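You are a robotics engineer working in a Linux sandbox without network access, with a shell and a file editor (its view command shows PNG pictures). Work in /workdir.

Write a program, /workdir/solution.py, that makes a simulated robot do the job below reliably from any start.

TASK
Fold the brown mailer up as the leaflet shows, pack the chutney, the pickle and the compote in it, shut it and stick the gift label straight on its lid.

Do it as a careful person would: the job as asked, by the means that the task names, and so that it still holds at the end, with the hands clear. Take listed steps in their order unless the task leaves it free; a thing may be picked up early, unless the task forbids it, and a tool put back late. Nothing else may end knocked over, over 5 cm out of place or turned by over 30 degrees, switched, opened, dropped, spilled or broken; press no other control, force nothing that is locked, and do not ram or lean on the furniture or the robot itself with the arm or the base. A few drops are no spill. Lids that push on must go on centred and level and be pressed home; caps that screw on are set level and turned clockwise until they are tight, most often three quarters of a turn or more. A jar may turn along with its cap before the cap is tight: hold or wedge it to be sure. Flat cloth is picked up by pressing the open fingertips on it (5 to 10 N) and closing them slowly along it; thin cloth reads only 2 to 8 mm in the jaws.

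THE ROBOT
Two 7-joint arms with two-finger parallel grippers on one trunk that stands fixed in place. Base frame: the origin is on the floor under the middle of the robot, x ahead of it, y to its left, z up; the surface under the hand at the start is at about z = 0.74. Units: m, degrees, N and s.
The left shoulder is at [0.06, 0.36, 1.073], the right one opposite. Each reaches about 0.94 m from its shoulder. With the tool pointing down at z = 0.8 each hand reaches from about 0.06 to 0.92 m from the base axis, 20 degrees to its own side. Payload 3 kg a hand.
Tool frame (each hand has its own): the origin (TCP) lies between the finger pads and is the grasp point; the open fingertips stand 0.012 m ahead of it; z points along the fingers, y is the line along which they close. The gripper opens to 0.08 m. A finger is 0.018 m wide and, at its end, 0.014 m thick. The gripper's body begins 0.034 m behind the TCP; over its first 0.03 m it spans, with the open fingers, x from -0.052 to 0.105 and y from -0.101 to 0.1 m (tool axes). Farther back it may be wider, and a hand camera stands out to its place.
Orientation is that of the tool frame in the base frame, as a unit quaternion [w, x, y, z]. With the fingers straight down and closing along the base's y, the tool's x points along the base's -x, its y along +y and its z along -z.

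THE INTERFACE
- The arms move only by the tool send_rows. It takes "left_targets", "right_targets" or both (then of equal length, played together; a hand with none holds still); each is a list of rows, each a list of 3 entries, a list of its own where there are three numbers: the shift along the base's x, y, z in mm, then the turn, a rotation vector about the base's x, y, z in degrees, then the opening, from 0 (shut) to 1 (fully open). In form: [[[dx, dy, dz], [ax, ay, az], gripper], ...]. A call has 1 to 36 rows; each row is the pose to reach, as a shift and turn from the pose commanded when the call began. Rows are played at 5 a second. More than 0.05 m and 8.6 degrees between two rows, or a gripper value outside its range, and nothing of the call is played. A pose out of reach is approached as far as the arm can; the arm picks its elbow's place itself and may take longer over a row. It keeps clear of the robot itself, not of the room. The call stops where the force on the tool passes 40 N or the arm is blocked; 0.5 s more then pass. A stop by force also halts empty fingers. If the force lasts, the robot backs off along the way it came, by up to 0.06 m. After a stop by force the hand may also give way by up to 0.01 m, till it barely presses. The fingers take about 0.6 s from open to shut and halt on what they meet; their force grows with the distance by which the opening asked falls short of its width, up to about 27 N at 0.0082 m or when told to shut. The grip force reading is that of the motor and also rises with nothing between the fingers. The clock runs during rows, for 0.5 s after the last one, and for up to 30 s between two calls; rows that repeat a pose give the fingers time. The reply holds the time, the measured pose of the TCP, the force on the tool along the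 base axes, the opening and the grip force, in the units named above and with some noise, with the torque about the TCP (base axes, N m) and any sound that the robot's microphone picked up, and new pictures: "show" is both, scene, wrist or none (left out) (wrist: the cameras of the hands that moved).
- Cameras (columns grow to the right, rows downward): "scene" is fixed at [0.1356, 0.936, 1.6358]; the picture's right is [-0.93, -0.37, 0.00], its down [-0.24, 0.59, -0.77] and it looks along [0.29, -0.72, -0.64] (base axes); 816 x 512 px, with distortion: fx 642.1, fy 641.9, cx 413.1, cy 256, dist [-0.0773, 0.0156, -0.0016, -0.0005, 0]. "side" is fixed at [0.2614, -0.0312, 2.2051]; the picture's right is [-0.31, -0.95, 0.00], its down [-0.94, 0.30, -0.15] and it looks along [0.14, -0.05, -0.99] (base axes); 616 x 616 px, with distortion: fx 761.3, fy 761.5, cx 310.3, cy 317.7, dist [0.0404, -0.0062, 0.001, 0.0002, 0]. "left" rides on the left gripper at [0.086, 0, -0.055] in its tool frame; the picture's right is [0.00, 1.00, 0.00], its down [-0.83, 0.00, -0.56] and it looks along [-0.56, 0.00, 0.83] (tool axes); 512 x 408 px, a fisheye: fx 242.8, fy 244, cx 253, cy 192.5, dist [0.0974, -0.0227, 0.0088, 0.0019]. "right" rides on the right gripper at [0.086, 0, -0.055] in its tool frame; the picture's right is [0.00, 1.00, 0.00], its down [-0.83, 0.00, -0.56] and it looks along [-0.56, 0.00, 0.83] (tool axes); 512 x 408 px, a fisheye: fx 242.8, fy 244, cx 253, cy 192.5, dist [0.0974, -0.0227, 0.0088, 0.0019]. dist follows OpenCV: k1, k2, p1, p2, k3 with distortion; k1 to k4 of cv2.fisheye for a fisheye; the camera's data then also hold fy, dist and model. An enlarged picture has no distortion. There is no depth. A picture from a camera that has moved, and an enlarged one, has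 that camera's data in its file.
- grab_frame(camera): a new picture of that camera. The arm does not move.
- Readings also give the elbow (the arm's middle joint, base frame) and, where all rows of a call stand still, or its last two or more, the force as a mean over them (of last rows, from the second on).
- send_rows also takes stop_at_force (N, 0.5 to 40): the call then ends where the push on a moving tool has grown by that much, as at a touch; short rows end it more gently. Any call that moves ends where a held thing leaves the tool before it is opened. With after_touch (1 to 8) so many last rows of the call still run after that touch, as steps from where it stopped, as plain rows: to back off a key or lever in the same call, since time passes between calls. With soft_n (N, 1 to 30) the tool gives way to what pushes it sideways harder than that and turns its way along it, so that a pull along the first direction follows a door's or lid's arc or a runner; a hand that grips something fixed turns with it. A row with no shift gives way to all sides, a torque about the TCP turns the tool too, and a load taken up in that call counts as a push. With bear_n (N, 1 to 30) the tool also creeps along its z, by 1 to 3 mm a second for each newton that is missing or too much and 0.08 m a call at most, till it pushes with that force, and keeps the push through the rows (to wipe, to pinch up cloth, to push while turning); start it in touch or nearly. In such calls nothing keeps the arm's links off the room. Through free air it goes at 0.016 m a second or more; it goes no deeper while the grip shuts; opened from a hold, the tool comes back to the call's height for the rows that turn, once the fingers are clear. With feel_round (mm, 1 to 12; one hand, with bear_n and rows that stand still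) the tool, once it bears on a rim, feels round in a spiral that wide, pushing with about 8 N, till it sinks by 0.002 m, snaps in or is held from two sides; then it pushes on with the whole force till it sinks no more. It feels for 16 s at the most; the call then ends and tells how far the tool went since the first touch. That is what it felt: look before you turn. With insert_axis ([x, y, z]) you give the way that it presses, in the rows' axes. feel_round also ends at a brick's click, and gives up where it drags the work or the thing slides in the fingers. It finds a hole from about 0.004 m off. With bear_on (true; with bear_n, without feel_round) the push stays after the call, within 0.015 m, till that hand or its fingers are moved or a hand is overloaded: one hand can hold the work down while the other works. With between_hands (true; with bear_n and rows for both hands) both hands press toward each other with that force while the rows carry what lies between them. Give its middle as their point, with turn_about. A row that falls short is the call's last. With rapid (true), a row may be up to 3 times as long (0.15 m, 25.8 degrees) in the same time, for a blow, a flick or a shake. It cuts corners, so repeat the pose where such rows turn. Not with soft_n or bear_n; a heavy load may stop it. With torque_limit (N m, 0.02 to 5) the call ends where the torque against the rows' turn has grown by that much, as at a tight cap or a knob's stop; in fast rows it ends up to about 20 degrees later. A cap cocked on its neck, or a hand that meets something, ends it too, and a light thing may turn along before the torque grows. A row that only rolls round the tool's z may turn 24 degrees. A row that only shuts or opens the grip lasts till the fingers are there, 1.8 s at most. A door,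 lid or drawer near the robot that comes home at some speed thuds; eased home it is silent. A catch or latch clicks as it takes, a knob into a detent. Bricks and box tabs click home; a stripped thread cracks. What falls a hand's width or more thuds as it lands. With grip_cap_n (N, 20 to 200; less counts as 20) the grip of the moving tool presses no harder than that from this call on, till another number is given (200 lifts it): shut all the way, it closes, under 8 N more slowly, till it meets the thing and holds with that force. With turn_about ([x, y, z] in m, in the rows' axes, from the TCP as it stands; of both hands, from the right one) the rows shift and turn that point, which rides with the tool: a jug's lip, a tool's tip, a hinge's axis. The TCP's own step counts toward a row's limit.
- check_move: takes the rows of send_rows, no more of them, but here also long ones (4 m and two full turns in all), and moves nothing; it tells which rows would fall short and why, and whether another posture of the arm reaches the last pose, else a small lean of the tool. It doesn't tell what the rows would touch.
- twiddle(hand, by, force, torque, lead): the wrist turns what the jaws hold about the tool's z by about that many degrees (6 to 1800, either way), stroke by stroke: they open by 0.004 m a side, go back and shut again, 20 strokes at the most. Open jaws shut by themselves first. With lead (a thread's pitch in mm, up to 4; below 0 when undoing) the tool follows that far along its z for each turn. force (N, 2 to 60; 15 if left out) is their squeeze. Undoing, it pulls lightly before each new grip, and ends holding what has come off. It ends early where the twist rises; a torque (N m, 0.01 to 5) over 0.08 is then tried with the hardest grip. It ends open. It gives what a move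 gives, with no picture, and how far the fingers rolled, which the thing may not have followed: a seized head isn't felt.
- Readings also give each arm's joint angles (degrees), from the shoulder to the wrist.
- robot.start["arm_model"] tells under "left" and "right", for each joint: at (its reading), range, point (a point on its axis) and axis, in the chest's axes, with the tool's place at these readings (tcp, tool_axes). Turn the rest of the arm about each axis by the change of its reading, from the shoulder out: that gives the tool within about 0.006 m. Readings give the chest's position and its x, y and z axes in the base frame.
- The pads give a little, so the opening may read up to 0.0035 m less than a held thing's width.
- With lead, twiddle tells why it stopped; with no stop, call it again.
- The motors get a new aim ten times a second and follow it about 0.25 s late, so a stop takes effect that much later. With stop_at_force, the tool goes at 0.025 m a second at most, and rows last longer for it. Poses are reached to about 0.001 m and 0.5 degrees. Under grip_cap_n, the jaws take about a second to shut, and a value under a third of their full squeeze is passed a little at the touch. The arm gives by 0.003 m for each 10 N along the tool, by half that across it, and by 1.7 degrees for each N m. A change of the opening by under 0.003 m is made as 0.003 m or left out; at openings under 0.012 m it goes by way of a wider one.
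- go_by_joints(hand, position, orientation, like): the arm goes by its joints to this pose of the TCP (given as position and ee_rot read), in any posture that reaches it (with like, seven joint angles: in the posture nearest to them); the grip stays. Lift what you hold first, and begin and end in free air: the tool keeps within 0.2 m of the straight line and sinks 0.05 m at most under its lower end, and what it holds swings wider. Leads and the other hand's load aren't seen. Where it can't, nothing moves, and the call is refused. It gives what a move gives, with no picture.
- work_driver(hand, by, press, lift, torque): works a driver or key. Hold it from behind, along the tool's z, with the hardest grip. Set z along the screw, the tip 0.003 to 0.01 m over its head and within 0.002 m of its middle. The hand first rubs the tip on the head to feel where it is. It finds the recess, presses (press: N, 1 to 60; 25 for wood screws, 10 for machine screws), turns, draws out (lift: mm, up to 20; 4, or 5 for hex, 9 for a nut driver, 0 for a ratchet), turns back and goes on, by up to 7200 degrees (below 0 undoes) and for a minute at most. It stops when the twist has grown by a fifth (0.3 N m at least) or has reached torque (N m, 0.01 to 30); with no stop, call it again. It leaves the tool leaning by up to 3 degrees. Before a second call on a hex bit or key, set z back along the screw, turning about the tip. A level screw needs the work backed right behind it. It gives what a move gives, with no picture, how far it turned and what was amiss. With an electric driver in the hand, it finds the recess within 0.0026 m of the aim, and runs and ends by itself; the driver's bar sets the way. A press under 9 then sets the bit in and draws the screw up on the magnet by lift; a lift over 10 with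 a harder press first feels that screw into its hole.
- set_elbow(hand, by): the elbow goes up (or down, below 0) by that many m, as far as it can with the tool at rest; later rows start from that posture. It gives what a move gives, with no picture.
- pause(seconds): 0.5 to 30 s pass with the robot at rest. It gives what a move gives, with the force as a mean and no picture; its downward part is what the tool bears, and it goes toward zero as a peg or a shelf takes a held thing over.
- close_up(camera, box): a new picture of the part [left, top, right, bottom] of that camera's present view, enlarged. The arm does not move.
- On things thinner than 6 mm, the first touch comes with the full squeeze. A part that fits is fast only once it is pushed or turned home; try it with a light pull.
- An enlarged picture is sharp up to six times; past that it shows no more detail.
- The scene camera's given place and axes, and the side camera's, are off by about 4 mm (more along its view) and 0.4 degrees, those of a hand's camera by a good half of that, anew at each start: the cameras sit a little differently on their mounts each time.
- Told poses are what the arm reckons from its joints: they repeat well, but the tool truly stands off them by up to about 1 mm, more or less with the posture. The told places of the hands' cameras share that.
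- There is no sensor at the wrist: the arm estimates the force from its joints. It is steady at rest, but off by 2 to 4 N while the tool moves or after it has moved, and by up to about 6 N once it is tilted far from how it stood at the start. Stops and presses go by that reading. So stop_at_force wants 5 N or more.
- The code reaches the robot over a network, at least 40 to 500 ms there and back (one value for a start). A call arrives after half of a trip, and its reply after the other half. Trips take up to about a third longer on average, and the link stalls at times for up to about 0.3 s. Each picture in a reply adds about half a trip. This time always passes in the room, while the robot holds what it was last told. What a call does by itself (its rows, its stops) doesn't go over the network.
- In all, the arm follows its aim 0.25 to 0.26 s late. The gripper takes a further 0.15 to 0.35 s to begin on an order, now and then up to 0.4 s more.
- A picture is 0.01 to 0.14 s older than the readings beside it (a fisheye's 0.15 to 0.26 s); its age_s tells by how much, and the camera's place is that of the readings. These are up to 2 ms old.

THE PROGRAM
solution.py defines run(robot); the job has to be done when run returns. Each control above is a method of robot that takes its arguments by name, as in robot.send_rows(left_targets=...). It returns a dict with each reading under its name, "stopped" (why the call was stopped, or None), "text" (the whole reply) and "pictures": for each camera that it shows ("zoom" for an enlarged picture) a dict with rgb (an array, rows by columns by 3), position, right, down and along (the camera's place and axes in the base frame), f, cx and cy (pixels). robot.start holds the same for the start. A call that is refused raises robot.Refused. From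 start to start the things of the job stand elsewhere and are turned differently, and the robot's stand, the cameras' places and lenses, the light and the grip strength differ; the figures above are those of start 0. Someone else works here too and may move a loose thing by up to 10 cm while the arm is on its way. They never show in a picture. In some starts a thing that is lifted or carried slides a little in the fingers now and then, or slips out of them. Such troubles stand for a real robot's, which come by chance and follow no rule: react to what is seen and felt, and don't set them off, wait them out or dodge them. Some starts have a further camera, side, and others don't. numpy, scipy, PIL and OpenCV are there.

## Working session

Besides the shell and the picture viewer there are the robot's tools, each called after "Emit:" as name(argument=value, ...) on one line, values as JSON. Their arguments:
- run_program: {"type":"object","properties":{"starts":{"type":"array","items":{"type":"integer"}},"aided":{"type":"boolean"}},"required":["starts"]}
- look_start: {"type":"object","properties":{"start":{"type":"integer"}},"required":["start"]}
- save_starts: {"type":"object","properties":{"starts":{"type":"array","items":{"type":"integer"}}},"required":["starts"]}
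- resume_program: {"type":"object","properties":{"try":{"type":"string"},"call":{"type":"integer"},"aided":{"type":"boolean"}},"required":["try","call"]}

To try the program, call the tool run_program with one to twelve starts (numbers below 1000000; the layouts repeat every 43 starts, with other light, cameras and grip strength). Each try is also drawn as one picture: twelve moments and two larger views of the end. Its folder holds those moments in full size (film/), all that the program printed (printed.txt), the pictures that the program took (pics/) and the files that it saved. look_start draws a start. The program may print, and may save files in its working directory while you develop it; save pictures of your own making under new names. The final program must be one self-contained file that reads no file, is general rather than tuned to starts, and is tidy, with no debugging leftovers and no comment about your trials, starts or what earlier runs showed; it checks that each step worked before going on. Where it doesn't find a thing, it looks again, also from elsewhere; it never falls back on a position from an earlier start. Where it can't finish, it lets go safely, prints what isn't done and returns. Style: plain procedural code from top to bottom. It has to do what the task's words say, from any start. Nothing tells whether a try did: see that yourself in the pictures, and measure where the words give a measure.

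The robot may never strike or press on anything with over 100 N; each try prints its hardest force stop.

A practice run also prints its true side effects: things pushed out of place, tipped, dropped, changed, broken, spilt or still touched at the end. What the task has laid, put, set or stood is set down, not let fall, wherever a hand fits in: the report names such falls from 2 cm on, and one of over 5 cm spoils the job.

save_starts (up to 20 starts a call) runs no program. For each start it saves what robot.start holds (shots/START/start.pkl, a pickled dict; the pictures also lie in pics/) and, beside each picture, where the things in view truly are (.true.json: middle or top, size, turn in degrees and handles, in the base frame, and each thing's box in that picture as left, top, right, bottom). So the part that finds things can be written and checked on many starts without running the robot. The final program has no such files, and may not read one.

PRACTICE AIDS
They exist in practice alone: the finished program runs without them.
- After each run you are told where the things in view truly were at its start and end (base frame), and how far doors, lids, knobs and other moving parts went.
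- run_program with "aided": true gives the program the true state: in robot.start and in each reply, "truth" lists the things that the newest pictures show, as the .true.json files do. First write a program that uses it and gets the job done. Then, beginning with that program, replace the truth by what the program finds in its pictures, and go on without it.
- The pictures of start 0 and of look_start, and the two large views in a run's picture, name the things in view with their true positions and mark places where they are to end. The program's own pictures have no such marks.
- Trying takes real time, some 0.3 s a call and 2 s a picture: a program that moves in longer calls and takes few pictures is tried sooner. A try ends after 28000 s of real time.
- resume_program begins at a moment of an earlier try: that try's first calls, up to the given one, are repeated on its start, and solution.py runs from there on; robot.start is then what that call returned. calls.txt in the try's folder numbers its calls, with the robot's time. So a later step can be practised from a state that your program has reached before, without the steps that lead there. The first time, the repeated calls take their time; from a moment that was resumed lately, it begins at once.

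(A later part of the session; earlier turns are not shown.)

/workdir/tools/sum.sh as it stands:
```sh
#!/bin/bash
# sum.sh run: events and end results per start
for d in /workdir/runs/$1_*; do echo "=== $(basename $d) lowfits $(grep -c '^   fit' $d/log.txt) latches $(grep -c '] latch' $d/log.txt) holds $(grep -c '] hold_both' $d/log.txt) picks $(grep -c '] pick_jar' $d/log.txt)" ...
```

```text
truly, parts that move: brown mailer right back ear turns from 90 (shut) to 0 (open) degrees: 0 at the start, 0 to 172 on the way, 89.6 at the end; brown mailer right lid wing turns from 90 (shut) to 0 (open) degrees: 0 at the start, -4 to 172 on the way, 89.2 at the end; brown mailer right outer wall turns from 90 (shut) to 0 (open) degrees: 0 at the start, 0 to 90.4 on the way, 89.6 at the end; brown mailer right wall top turns from 90 (shut) to 0 (open) degrees: 0 at the start, -0.3 to 88.9 on the way, 87.7 at the end; brown mailer right inner wall turns from 90 (shut) to 0 (open) degrees: 0 at the start, 0 to 139.3 on the way, 91.7 at the end; brown mailer back wall turns from 90 (shut) to 0 (open) degrees: -0 at the start, -0 to 91.6 on the way, 90.5 at the end; brown mailer lid turns from 90 (shut) to 0 (open) degrees: -0 at the start, -1 to 91.5 on the way, 91.5 at the end; brown mailer left inner wall turns from 90 (shut) to 0 (open) degrees: 0 at the start, -0.1 to 140.5 on the way, 91.6 at the end
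FAILED in stick_label RuntimeError('the label does not sit straight on the lid')

start 156: the program ran to its end; ended at 935 s after 498 calls; force stops 1, the hardest at 40 N; side effects: none; picture: runs/113_start156/film.png
truly, at the start (base frame, m): brown mailer middle [0.475, -0.078, 0.741], turned -90.0 degrees; chutney middle [0.361, 0.209, 0.762], turned 112.0 degrees; brown mailer inside top [0.479, -0.078, 0.743], turned -90.0 degrees; pickle middle [0.619, 0.216, 0.762], turned -152.0 degrees; compote middle [0.414, 0.321, 0.762], turned 88.0 degrees; gift label middle [0.705, -0.345, 0.815], turned -115.0 degrees; brown mailer left inner wall middle [0.474, 0.141, 0.741], turned to 0.0 degrees (shut 90.0, open 0.0); brown mailer right back ear middle [0.575, -0.212, 0.741], turned to 0.0 degrees (shut 90.0, open 0.0); brown mailer right outer wall middle [0.476, -0.221, 0.741], turned to 0.0 degrees (shut 90.0, open 0.0); brown mailer back wall middle [0.576, -0.077, 0.741], turned to -0.0 degrees (shut 90.0, open 0.0); brown mailer left wall top middle [0.474, 0.103, 0.741], turned to 0.0 degrees (shut 90.0, open 0.0); brown mailer right wall top middle [0.476, -0.258, 0.741], turned to 0.0 degrees (shut 90.0, open 0.0); brown mailer right lid wing middle [0.677, -0.2, 0.741], turned to 0.0 degrees (shut 90.0, open 0.0); brown mailer left outer wall middle [0.475, 0.065, 0.741], turned to 0.0 degrees (shut 90.0, open 0.0); brown mailer right inner wall middle [0.476, -0.296, 0.741], turned to 0.0 degrees (shut 90.0, open 0.0); brown mailer lid middle [0.676, -0.077, 0.741], turned to -0.0 degrees (shut 90.0, open 0.0)
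truly, at the end (base frame, m): gift label middle [0.463, -0.002, 0.81], turned -89.0 degrees; brown mailer lid middle [0.458, 0.018, 0.808], turned to 91.5 degrees (shut 90.0, open 0.0); brown mailer back wall middle [0.523, 0.019, 0.776], turned to 90.6 degrees (shut 90.0, open 0.0); brown mailer right wall top middle [0.46, -0.088, 0.811], turned to 87.9 degrees (shut 90.0, open 0.0); brown mailer left wall top middle [0.454, 0.123, 0.811], turned to 87.8 degrees (shut 90.0, open 0.0); brown mailer left lid wing middle [0.455, 0.113, 0.782], turned to 94.6 degrees (shut 90.0, open 0.0); brown mailer right lid wing middle [0.46, -0.08, 0.782], turned to 89.2 degrees (shut 90.0, open 0.0); brown mailer tuck flap middle [0.393, 0.016, 0.775], turned to 88.1 degrees (shut 90.0, open 0.0); brown mailer front wall middle [0.39, 0.016, 0.776], turned to 89.4 degrees (shut 90.0, open 0.0); brown mailer right inner wall middle [0.46, -0.084, 0.777], turned to 91.5 degrees (shut 90.0, open 0.0); brown mailer left inner wall middle [0.454, 0.119, 0.777], turned to 91.6 degrees (shut 90.0, open 0.0); brown mailer right outer wall middle [0.46, -0.091, 0.776], turned to 89.6 degrees (shut 90.0, open 0.0); brown mailer left outer wall middle [0.454, 0.126, 0.776], turned to 89.6 degrees (shut 90.0, open 0.0); brown mailer right front ear middle [0.423, -0.088, 0.775], turned to 89.6 degrees (shut 90.0, open 0.0); brown mailer left front ear middle [0.417, 0.122, 0.775], turned to 89.6 degrees (shut 90.0, open 0.0); label feeder middle [0.73, -0.356, 0.777], turned -115.0 degrees
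truly, parts that move: brown mailer left inner wall turns from 90 (shut) to 0 (open) degrees: 0 at the start, 0 to 140.4 on the way, 91.6 at the end; brown mailer right back ear turns from 90 (shut) to 0 (open) degrees: 0 at the start, 0 to 172 on the way, 89.6 at the end; brown mailer right outer wall turns from 90 (shut) to 0 (open) degrees: 0 at the start, 0 to 90.4 on the way, 89.6 at the end; brown mailer back wall turns from 90 (shut) to 0 (open) degrees: -0 at the start, -0 to 91.9 on the way, 90.6 at the end; brown mailer left wall top turns from 90 (shut) to 0 (open) degrees: 0 at the start, -0.3 to 89.3 on the way, 87.8 at the end; brown mailer right wall top turns from 90 (shut) to 0 (open) degrees: 0 at the start, -0.3 to 89.2 on the way, 87.9 at the end; brown mailer right lid wing turns from 90 (shut) to 0 (open) degrees: 0 at the start, -6.4 to 172 on the way, 89.2 at the end; brown mailer left outer wall turns from 90 (shut) to 0 (open) degrees: 0 at the start, 0 to 90.4 on the way, 89.6 at the end
DONE
```

```bash
cd /workdir && tools/sum.sh $(ls runs | tail -1 | cut -c1-3)
```

```text
=== 113_start131 lowfits 0 latches 2 holds 1 picks 6
 STOP 314 row 4 (left): at 40 N   -> roll_in right  STOP 447 row 4 (left): LEFT  STOP 448 row 1 (left): LEFT  -> straighten_wing |  STOP 454 row 2 (left): LEFT  STOP 455 row 2 (left): LEFT  -> lower_lid |  REFUSED 485   -> observe ['left'] 
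 chut[28. -1. 25.] pick[-27. 52. 25.] comp[-26. -34. 25.]  gift[ -4. -19. 70.]t2 yaw-1 z[67. 72.]
=== 113_start135 lowfits 0 latches 2 holds 1 picks 6
 STOP 304 row 5 (left): at 40 N   -> observe ['right'] 
 chut[28. -0. 25.] pick[-25. 54. 25.] comp[-25. -33. 25.]  gift[ 2. -20. 70.]t2 yaw-0 z[68. 72.]
=== 113_start139 lowfits 0 latches 2 holds 1 picks 6
 STOP 303 row 6 (left): at 40 N   -> observe ['right']  STOP 448 row 3 (left): LEFT  -> release_wing right 
 chut[28. -0. 25.] pick[-26. 53. 25.] comp[-24. -33. 25.]  gift[ -2. -19. 70.]t2 yaw-1 z[68. 72.]
=== 113_start140 lowfits 0 latches 2 holds 1 picks 6
 STOP 307 row 6 (left): at 40 N   -> observe ['right'] 
 chut[26. 0. 25.] pick[-25. 54. 25.] comp[-24. -33. 25.]  gift[ -4. -21. 70.]t2 yaw-1 z[67. 72.]
=== 113_start142 lowfits 21 latches 1 holds 1 picks 4
 STOP 36 row 5 (left): LEFT  -> carry_jar compote  STOP 300 row 12 (left): at 40 N   -> bend_flap right  STOP 309 row 1 (right): at 41 N   -> raise_side_wall right  STOP 333 row 5 (right): at 40 N   -> roll_in right  raise RuntimeError('the mailer is lost from sight') RuntimeError: the mailer is lost from sight  -> end | 
 
=== 113_start144 lowfits 0 latches 2 holds 1 picks 6
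 STOP 260 row 6 (left): LEFT  -> observe ['left']  STOP 427 row 3 (left): LEFT  -> release_wing right 
 chut[28. -1. 25.] pick[-24. 54. 25.] comp[-25. -33. 25.]  gift[ -1. -20. 70.]t2 yaw-1 z[68. 72.]
=== 113_start147 lowfits 0 latches 2 holds 1 picks 6
 STOP 251 row 6 (left): LEFT  -> roll_in left  REFUSED 457   -> observe ['left'] 
 chut[32. 2. 25.] pick[-22. 54. 25.] comp[-24. -32. 25.]  gift[ 6. -19. 70.]t2 yaw1 z[68. 72.]
=== 113_start148 lowfits 5 latches 2 holds 1 picks 6
 STOP 316 row 5 (left): at 40 N   -> observe ['right']  STOP 433 row 13 (left): LEFT  -> bend_tuck_flap True  STOP 465 row 4 (right): at 40 N   -> label_drift nan  REFUSED 473   REFUSED 477   REFUSED 481   -> observe ['left']  SHORT 488 right hand row 8 (row 8: joint 3, 6, 7 at its end; short by 0.008 m and 1.0 degrees)  SHORT 490 right hand row 6 (row 6: joint 6, 7 at its end; short by 0.007 m and 1.0 degrees)  -> lay_label |  raise RuntimeError('the label is not on its feeder') RuntimeError: the label is not on its feeder  -> end | 
 chut[24. -2. 25.] pick[-26. 51. 25.] comp[-25. -35. 25.]  gift[ 7. -380. 279.]t90 yaw89 z[215. 343.]
=== 113_start150 lowfits 0 latches 2 holds 1 picks 6
 STOP 54 row 1 (left): at 40 N   -> pick_jar pickle  STOP 443 row 1 (left): LEFT  -> lower_lid |  REFUSED 473   -> observe ['left'] 
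 chut[30. -0. 25.] pick[-25. 53. 25.] comp[-25. -36. 25.]  gift[ -4. -21. 70.]t2 yaw-0 z[67. 72.]
=== 113_start153 lowfits 4 latches 2 holds 1 picks 7
 STOP 56 row 5 (left): LEFT  -> carry_jar pickle  REFUSED 517   -> observe ['left'] 
 chut[29. -1. 25.] pick[-24. 53. 25.] comp[-23. -34. 25.]  gift[ -3. -19. 70.]t2 yaw-1 z[67. 72.]
=== 113_start155 lowfits 0 latches 2 holds 1 picks 5
 STOP 458 row 3 (right): at 40 N   -> label_drift nan  REFUSED 466   REFUSED 470   REFUSED 474   -> observe ['left']  SHORT 481 right hand row 7 (row 7: joint 6, 7 at its end; short by 0.008 m and 1.0 degrees)  -> lay_label |  raise RuntimeError('the label does not sit straight on the lid') RuntimeError: the label does not sit straight on the lid  -> end | 
 chut[27. 0. 25.] pick[-24. 55. 25.] comp[-24. -32. 25.]  gift[ 23. -21. 71.]t2 yaw2 z[68. 73.]
=== 113_start156 lowfits 0 latches 2 holds 1 picks 6
 STOP 299 row 2 (left): at 40 N   -> observe ['right']  STOP 420 row 3 (left): LEFT  -> release_wing right 
 chut[29. -0. 25.] pick[-25. 53. 25.] comp[-24. -34. 25.]  gift[ 5. -20. 70.]t2 yaw-1 z[68. 72.]
```

```bash
cd /workdir && wc -l src/*.py && ls
```

```text
  124 src/dbg.py
   75 src/p0_base.py
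   68 src/p1_model.py
  155 src/p2_vision.py
   58 src/p2b_things.py
  273 src/p3_robot.py
  156 src/p4_place.py
  149 src/p5_clear.py
  326 src/p6_fold.py
  190 src/p7_pack.py
  128 src/p8_label.py
   16 src/p9_run.py
   14 src/x_drag.py
   16 src/x_hold.py
   21 src/x_label.py
   22 src/x_latch.py
   21 src/x_prong.py
   16 src/x_scan.py
   19 src/x_slide.py
   18 src/x_survey.py
 1865 total
__pycache__
counter.txt
dev
mk.sh
pics
runs
shots
solution.py
src
src_bak12
src_bak13
start0
tools
view
```

```bash
cd /workdir && cat src/p8_label.py
```

```text
# ---------------------------------------------------------------- the gift label

LID_TOP, LABEL_SHIFT = 70.5, -20  # the leaflet shows the label right of the lid's middle
PITCH, BITE = 50, 14  # of the fingers under the level, and how much of the label they take


def pinch_pose(place, point, opening, swing, steeper=0):
    """The right fingertips at a point of this frame, the pads sloping forward and swung in their plane."""
    rotation = rz(place[2]) @ ry(PITCH + steeper - 90) @ rz(-90) @ DOWN @ ry(swing)
    return to_world(point, place) - rotation @ vec(0, 0, 12), rotation, opening


def spot_label():
    """Look down on the feeder, from several places if need be, and update the label's place."""
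    for shift in ((0, 0), (0, 0), (0, 80), (70, 0), (-60, 0), (0, -60)):
        outward = S['label'][:2] + shift - S['shoulder']['right']
        aim = S['shoulder']['right'] + outward * np.clip(1, *vec(380, 690) / np.linalg.norm(outward))
        hover('right', (vec(*aim, TABLE + 230), DOWN, 34), 230)
        label = find_label(look('right')[0], S['label'], 200, 1)
        if label is not None:
            S['label'] = label
            return
    raise RuntimeError('the label is not on its feeder')


def withdraw_right():
    """Bring the right hand, high over everything, to an upright posture beside the box."""
    rise_to('right', TABLE + 320)
    go_by_joints('right', pose_at((0, -340, 320), DOWN, 80))


def label_drift():
    """How far the label lies from where it was spotted; NaN if it isn't seen lying there."""
    label = find_label(look('right')[0], S['label'], 160, 1)
    return np.nan if label is None else np.linalg.norm(label[:2] - S['label'][:2])


def peel_label():
    """Pinch the end that overhangs the feeder and peel the label off; gives the hand's swing, or None."""
    def path(swing):
        return [pinch_pose(S['label'], (BITE - LABEL_LENGTH / 2 + x, 0, LABEL_HEIGHT + z), opening, swing, steeper)
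                for x, z, opening, steeper in ((-15, 150, 34, 15), (-28, 2, 34, 0), (0, 2, 34, 0), (0, 5, 0, 0),
                                               (6, 16, 0, 0), (19, 45, 0, 0), (33, 77, 0, 4), (50, 140, 0, 8))]

    def effort(swing):
        return solve_arm('right', path(swing)[1], 10)[1] + abs(swing) / 15

    for swing in sorted((0, 20, -20, 35), key=effort):
        above, before, under, shut_on, *peeling = path(swing)
        go_by_joints('right', above, 10, before)
        if in_reach('right', path(swing)):
            break
    move('right', above, blend(above, before, 0.4))
    if label_drift() > 10:
        return None
    if not move('right', before, under, speed=100):
        move('right', before, above)
        return None
    move('right', shut_on, dwell=5)
    for pose in peeling:
        move('right', pose, speed=60)
    if label_drift() < 15:
        return None
    S['carrier'] = 'right'
    return swing


def lay_label(swing):
    """Touch the label's hanging end on the lid and roll the rest down while drawing back."""
    def at(x, height, opening=0):
        return pinch_pose(S['place'], (x, LABEL_SHIFT, LID_TOP + height), opening, swing)

    def rolling():
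        return [at(far_end - np.sqrt(97 ** 2 - height ** 2), height)
                for height in (81, 70, 55, 40, 28, 17 + 9 * abs(sin(swing)) * sin(PITCH))]

    far_end = LABEL_LENGTH / 2 - 2
    for elbow in (10, 40, -10):
        go_by_joints('right', at(far_end - 54, 150), elbow, at(far_end - 140, 60))
        if in_reach('right', rolling()):
            break
    observe(['left'])
    move('right', at(far_end - 54, 100), dwell=4)
    move('right', *rolling(), speed=40)
    set_jaws('right', 14, 4)
    S['carrier'] = None
    move('right', shifted(S['right'], (-35, 0, 0)), speed=30)
    move('right', shifted(S['right'], (-10, -20, 90)))


def label_on_lid():
    """The label's place in the box frame, or None."""
    hover('left', pose_at((30, 0, 190), DOWN, 80))
    observe(['left'])
    label = find_label(look('left')[0], S['place'], 160, 1, LID_TOP)
    return None if label is None else vec(*to_box((*label[:2], TABLE))[:2], label[2] - S['place'][2])


def press_label(label):
    """Dab the label down with both fingertips, from its far end to its near end."""
    for x in np.linspace(48, -48, 8):
        above = pose_at((label[0] + x, label[1], LID_TOP + 6), DOWN, 30)
        move('left', shifted(S['left'], (0, 0, 9)), above)
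        move('left', shifted(above, (0, 0, -9)), speed=15)
    rise('left', 120)


def stick_label():
    withdraw_right()
    for _ in range(4):
        hover('left', pose_at((0, 260, 170), DOWN, 80))
        spot_label()
        swing = peel_label()
        if swing is None:
            continue
        lay_label(swing)
        withdraw_right()
        label = label_on_lid()
        if label is not None:
            press_label(label)
            break
    label = label_on_lid()
    if label is None:
        raise RuntimeError('the label is not on the lid')
    if abs(label[2]) > 6 or abs(label[0]) > 14:
        raise RuntimeError('the label does not sit straight on the lid')
```

```bash
cd /workdir && cat src/p3_robot.py
```

```text
# ---------------------------------------------------------------- moving the arms

def command(name, **arguments):
    reply = getattr(S['robot'], name)(**arguments)
    if 'left_position' in reply:
        S['last'] = reply
    S['clicks'] += sum(line.count('click') for line in reply['text'].split('\n') if line.startswith('heard'))
    return reply


def measured(hand):
    w, x, y, z = S['last'][hand + '_ee_rot']
    return np.array(S['last'][hand + '_position']) * 1000, Rotation.from_quat([x, y, z, w]).as_matrix()


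def adopt_measured(hand):
    S[hand] = (*measured(hand), S[hand][2])


def force(hand):
    return np.array(S['last'][hand + '_contact_force']) @ rz(S['place'][2])


def gap(hand):
    return S['last'][hand + '_opening'] * 1000


def tip_of(hand, tip=(0, 0, 12)):
    position, rotation = measured(hand)
    return to_box(position + rotation @ vec(*tip))


def shifted(pose, shift=(0, 0, 0), opening=None):
    """The pose moved along the box's axes, maybe with another opening."""
    return pose[0] + rz(S['place'][2]) @ vec(*shift), pose[1], pose[2] if opening is None else opening


def blend(first, second, part):
    return (first[0] + (second[0] - first[0]) * part, turn(turn_between(first[1], second[1]) * part) @ first[1],
            first[2] + (second[2] - first[2]) * part)


def as_rows(hand, poses):
    return [[(position - S[hand][0]).tolist(), turn_between(S[hand][1], rotation).tolist(),
             float(np.clip(opening / 80, 0, 1))] for position, rotation, opening in poses]


def timed(paths, speed):
    """Each hand's poses at five a second along its path."""
    rows = {hand: [] for hand in paths}
    for legs in zip(*(zip([S[hand]] + path, path) for hand, path in paths.items())):
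        seconds = max(max(np.linalg.norm(b[0] - a[0]) / speed, np.linalg.norm(turn_between(a[1], b[1])) / 40)
                      for a, b in legs)
        count = max(int(np.ceil(seconds * 5 - 1e-6)), 1)
        for hand, (a, b) in zip(paths, legs):
            rows[hand] += [blend(a, b, (i + 1) / count) for i in range(count)]
    return rows


def play(rows):
    """Send the rows. If they are cut short, gives the hand at fault and the rows that are left."""
    while any(rows.values()):
        chunk = {hand: poses[:36] for hand, poses in rows.items()}
        reply = command('send_rows', **{hand + '_targets': as_rows(hand, poses) for hand, poses in chunk.items()})
        S.update({hand: poses[-1] for hand, poses in chunk.items()})
        if reply['stopped']:  # the measured pose then counts as the commanded one, for both hands
            for hand in HANDS:
                adopt_measured(hand)
            stop = re.search(r'row (\d+) \((left|right) hand\)', reply['stopped'])
            row, hand = (int(stop[1]), stop[2]) if stop else (1, next(iter(rows)))
            return hand, {hand: poses[row - 1:] for hand, poses in rows.items()}
        short = re.findall(r'^(left|right).*out of reach', reply['text'], re.MULTILINE)
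        for hand in short:
            adopt_measured(hand)
        if short:
            return short[0], {}
        rows = {hand: poses[36:] for hand, poses in rows.items()}
    return None, {}


def move_both(paths, speed=150, dwell=0):
    """Play equally long lists of poses, one list a hand. True unless a moving hand stopped or fell short.

    Two kinds of stop do no harm and the move is taken up again: a jolt on the hand that rests on the work,
    whose hold is then renewed, and card that slips off open fingers.
    """
    resting = {hand: S[hand] for hand in HANDS if hand not in paths}
    paths = {hand: path + path[-1:] * dwell for hand, path in paths.items()}
    for _ in range(5):
        at_fault, paths = play(timed(paths, speed))
        slipped = at_fault and 'left the tool' in (S['last']['stopped'] or '')
        if slipped and at_fault == S['carrier']:
            S['carrier'] = None
        for hand, pose in resting.items():
            if np.linalg.norm(S[hand][0] - pose[0]) > 1.5:
                play(timed({hand: [pose]}, 15))
        if not (at_fault in resting or slipped and S[at_fault][2] > 5):
            break
    return at_fault is None


def move(hand, *poses, **options):
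    return move_both({hand: list(poses)}, **options)


def rise(hand, height=90):
    return move(hand, shifted(S[hand], (0, 0, height)))


def rise_to(hand, level):
    if S[hand][0][2] < level:
        rise(hand, level - S[hand][0][2])


def set_jaws(hand, opening, dwell=3):
    return move(hand, shifted(S[hand], opening=opening), dwell=dwell)


def arm_chain(hand, angles):
    """The TCP's position and rotation, and a point on each joint's axis, for these joint angles."""
    model = S['arm_model'][hand]
    rotation, shift = np.array(S['last']['chest axes']).T, np.array(S['last']['chest position']) * 1000
    joints = []
    for axis, point, change in zip(model['axis'], np.array(model['point']) * 1000, np.array(angles) - model['at']):
        joints.append(rotation @ point + shift)
        bend = turn(np.array(axis) * change)
        rotation, shift = rotation @ bend, shift + rotation @ (point - bend @ point)
    return rotation @ np.array(model['tcp']) * 1000 + shift, rotation @ np.array(model['tool_axes']).T, joints


def from_shoulder(hand, points):
    """Level distance from the hand's shoulder to points of the world."""
    return np.linalg.norm(np.array(points)[..., :2] - S['shoulder'][hand], axis=-1)


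def swivel(hand, joints):
    """How far the elbow is swung outward from the upright plane through shoulder and wrist."""
    line, elbow = joints[5] - joints[1], joints[3] - joints[1]
    level = np.cross((0, 0, 1), line)
    upward = np.cross(line, level) / np.linalg.norm(line)
    return SIDE[hand] * np.degrees(np.arctan2(elbow @ level, elbow @ upward))


def solve_arm(hand, pose, elbow):
    """Joint angles for a pose, clear of their ends and with the elbow swung out by about `elbow`, and their cost."""
    low, high = np.array(S['arm_model'][hand]['range']).T

    def misses(angles):
        position, rotation, joints = arm_chain(hand, angles)
        return np.r_[position - pose[0], 3 * turn_between(pose[1], rotation), 0.1 * (swivel(hand, joints) - elbow),
                     0.3 * np.maximum(18 - np.minimum(angles - low, high - angles), 0)]

    postures = [least_squares(misses, vec(0, 25, -10 * SIDE[hand], 130, 0, 25, roll), bounds=(low + 2, high - 2),
                              max_nfev=60) for roll in (-135, -45, 45)]
    best = min(postures, key=lambda posture: round(posture.cost, 1))
    return best.x, best.cost


def go_by_joints(hand, pose, elbow=20, later=None):
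    """Go to a pose in free air, in a posture that leaves the arm room to move on, maybe to a later pose.

    The hand sags and swings on its way to a very different posture, so such a way is taken above everything.
    """
    goal = solve_arm(hand, later or pose, elbow)[0]
    heights = [arm_chain(hand, angles)[0][2] for angles in np.linspace(S['last'][hand + '_joint angles'], goal, 9)]
    level = TABLE + 360 * (max(np.linspace(heights[0], heights[-1], 9) - heights) > 20)
    rise_to(hand, level)
    above = shifted(pose, (0, 0, max(level - pose[0][2], 0)), S[hand][2])
    x, y, z, w = Rotation.from_matrix(pose[1]).as_quat()
    try:
        command('go_by_joints', hand=hand, position=(above[0] / 1000).tolist(), orientation=[w, x, y, z],
                like=goal.tolist())
        S[hand] = above
    except S['robot'].Refused:
        move(hand, above)
        raise_elbow(hand)
    move(hand, pose)


def in_reach(hand, poses):
    return 'every row is in reach' in command('check_move', **{hand + '_targets': as_rows(hand, poses)})['text']


def look(*hands):
    """Fresh views from the hands' cameras, taken once the arms are at rest."""
    command('pause', seconds=0.5)
    return [make_view(hand, command('grab_frame', camera=hand)['pictures'][hand]) for hand in hands]


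def raise_elbow(hand):
    """Rows can let the elbow sink toward the robot's middle or far out; this brings it back up."""
    for _ in range(3):
        if not -20 < swivel(hand, arm_chain(hand, S['last'][hand + '_joint angles'])[2]) < 60:
            command('set_elbow', hand=hand, by=0.3)


def hover(hand, pose, height=140):
    """Go up, then across to above the pose, with the TCP at least this high over the table."""
    position, rotation, opening = S[hand]
    level = max(TABLE + height, pose[0][2])
    above = vec(*pose[0][:2], level), pose[1], pose[2]
    move(hand, (vec(*position[:2], max(level, position[2])), rotation, opening), above, speed=220)
    raise_elbow(hand)
    if np.linalg.norm(S[hand][0] - above[0]) > 35 and not move(hand, above):
        go_by_joints(hand, above)


def press_down(hand, newtons):
    """Lower the hand till it bears on what is under it with this force."""
    for _ in range(6):
        missing = newtons - (force(hand)[2] - S['unloaded'][hand])
        if abs(missing) < 3:
            return
        move(hand, shifted(S[hand], (0, 0, -np.clip(missing / 3.2, -5, 5))), speed=12)


def touch_down(hand, pose, newtons):
    """From just above a surface, bear on it at this pose."""
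    S['unloaded'][hand] = force(hand)[2]
    move(hand, shifted(pose, (0, 0, -newtons / 5)), speed=15)
    press_down(hand, newtons)


def observe(hands, *doubtful):
    """Look at the mailer and update its place and folds; those named may be far from what was expected.

    If the model fits badly, the mailer is searched for, and the first hand looks again from higher up.
    """
    slack = {name: 3 for name, angle in S['folds'].items() if angle > 3}
    slack.update({name: 0.7 for name in S['locked']}, **dict.fromkeys(doubtful, 8))
    expected, fits = (S['place'], S['folds']), []
    for attempt in range(4):
        if attempt > 1:
            rise(hands[0], 40)
        views = look(*hands)
        S['place'], S['folds'] = expected[0], dict(expected[1])
        if attempt % 2:
            S['place'] = search_mailer(views, 120, 30)
        if doubtful:
            S['place'] = fit_mailer(views, slack)[0]
        for name in doubtful:
            S['folds'][name] = scan_fold(views, name)
        place, folds, _, count, share = fit_mailer(views, slack)
        fits.append((share * (count > 25), place, folds))
        if fits[-1][0] > 0.8:
            break
    share, S['place'], S['folds'] = max(fits, key=lambda fit: fit[0])
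    if share < 0.6:
        raise RuntimeError('the mailer is lost from sight')


def let_go():
    """Lower what a hand still carries till it rests, then open both hands and draw them clear."""
    hand = S['carrier']
    if hand:
        lowered = shifted(S[hand], (0, 0, TABLE + 40 - S[hand][0][2]))
        command('send_rows', stop_at_force=8, **{hand + '_targets': as_rows(hand, timed({hand: [lowered]}, 60)[hand])})
    for hand in HANDS:
        adopt_measured(hand)
    for hand in HANDS:
        set_jaws(hand, min(gap(hand) + 25, 80))
        move(hand, (S[hand][0] - 60 * S[hand][1][:, 2], *S[hand][1:]))
        rise(hand)


def start_up(robot):
    S.update(robot=robot, last=robot.start, arm_model=robot.start['arm_model'], place=vec(500, 0, 0),
             folds=dict.fromkeys(PANELS, 0.0), mount={hand: np.zeros(6) for hand in HANDS}, white={},
             unloaded={}, locked=[], clicks=0, carrier=None)
    S.update({hand: (*measured(hand), gap(hand)) for hand in HANDS})
    S['shoulder'] = {hand: arm_chain(hand, S['arm_model'][hand]['at'])[2][1][:2] for hand in HANDS}
```

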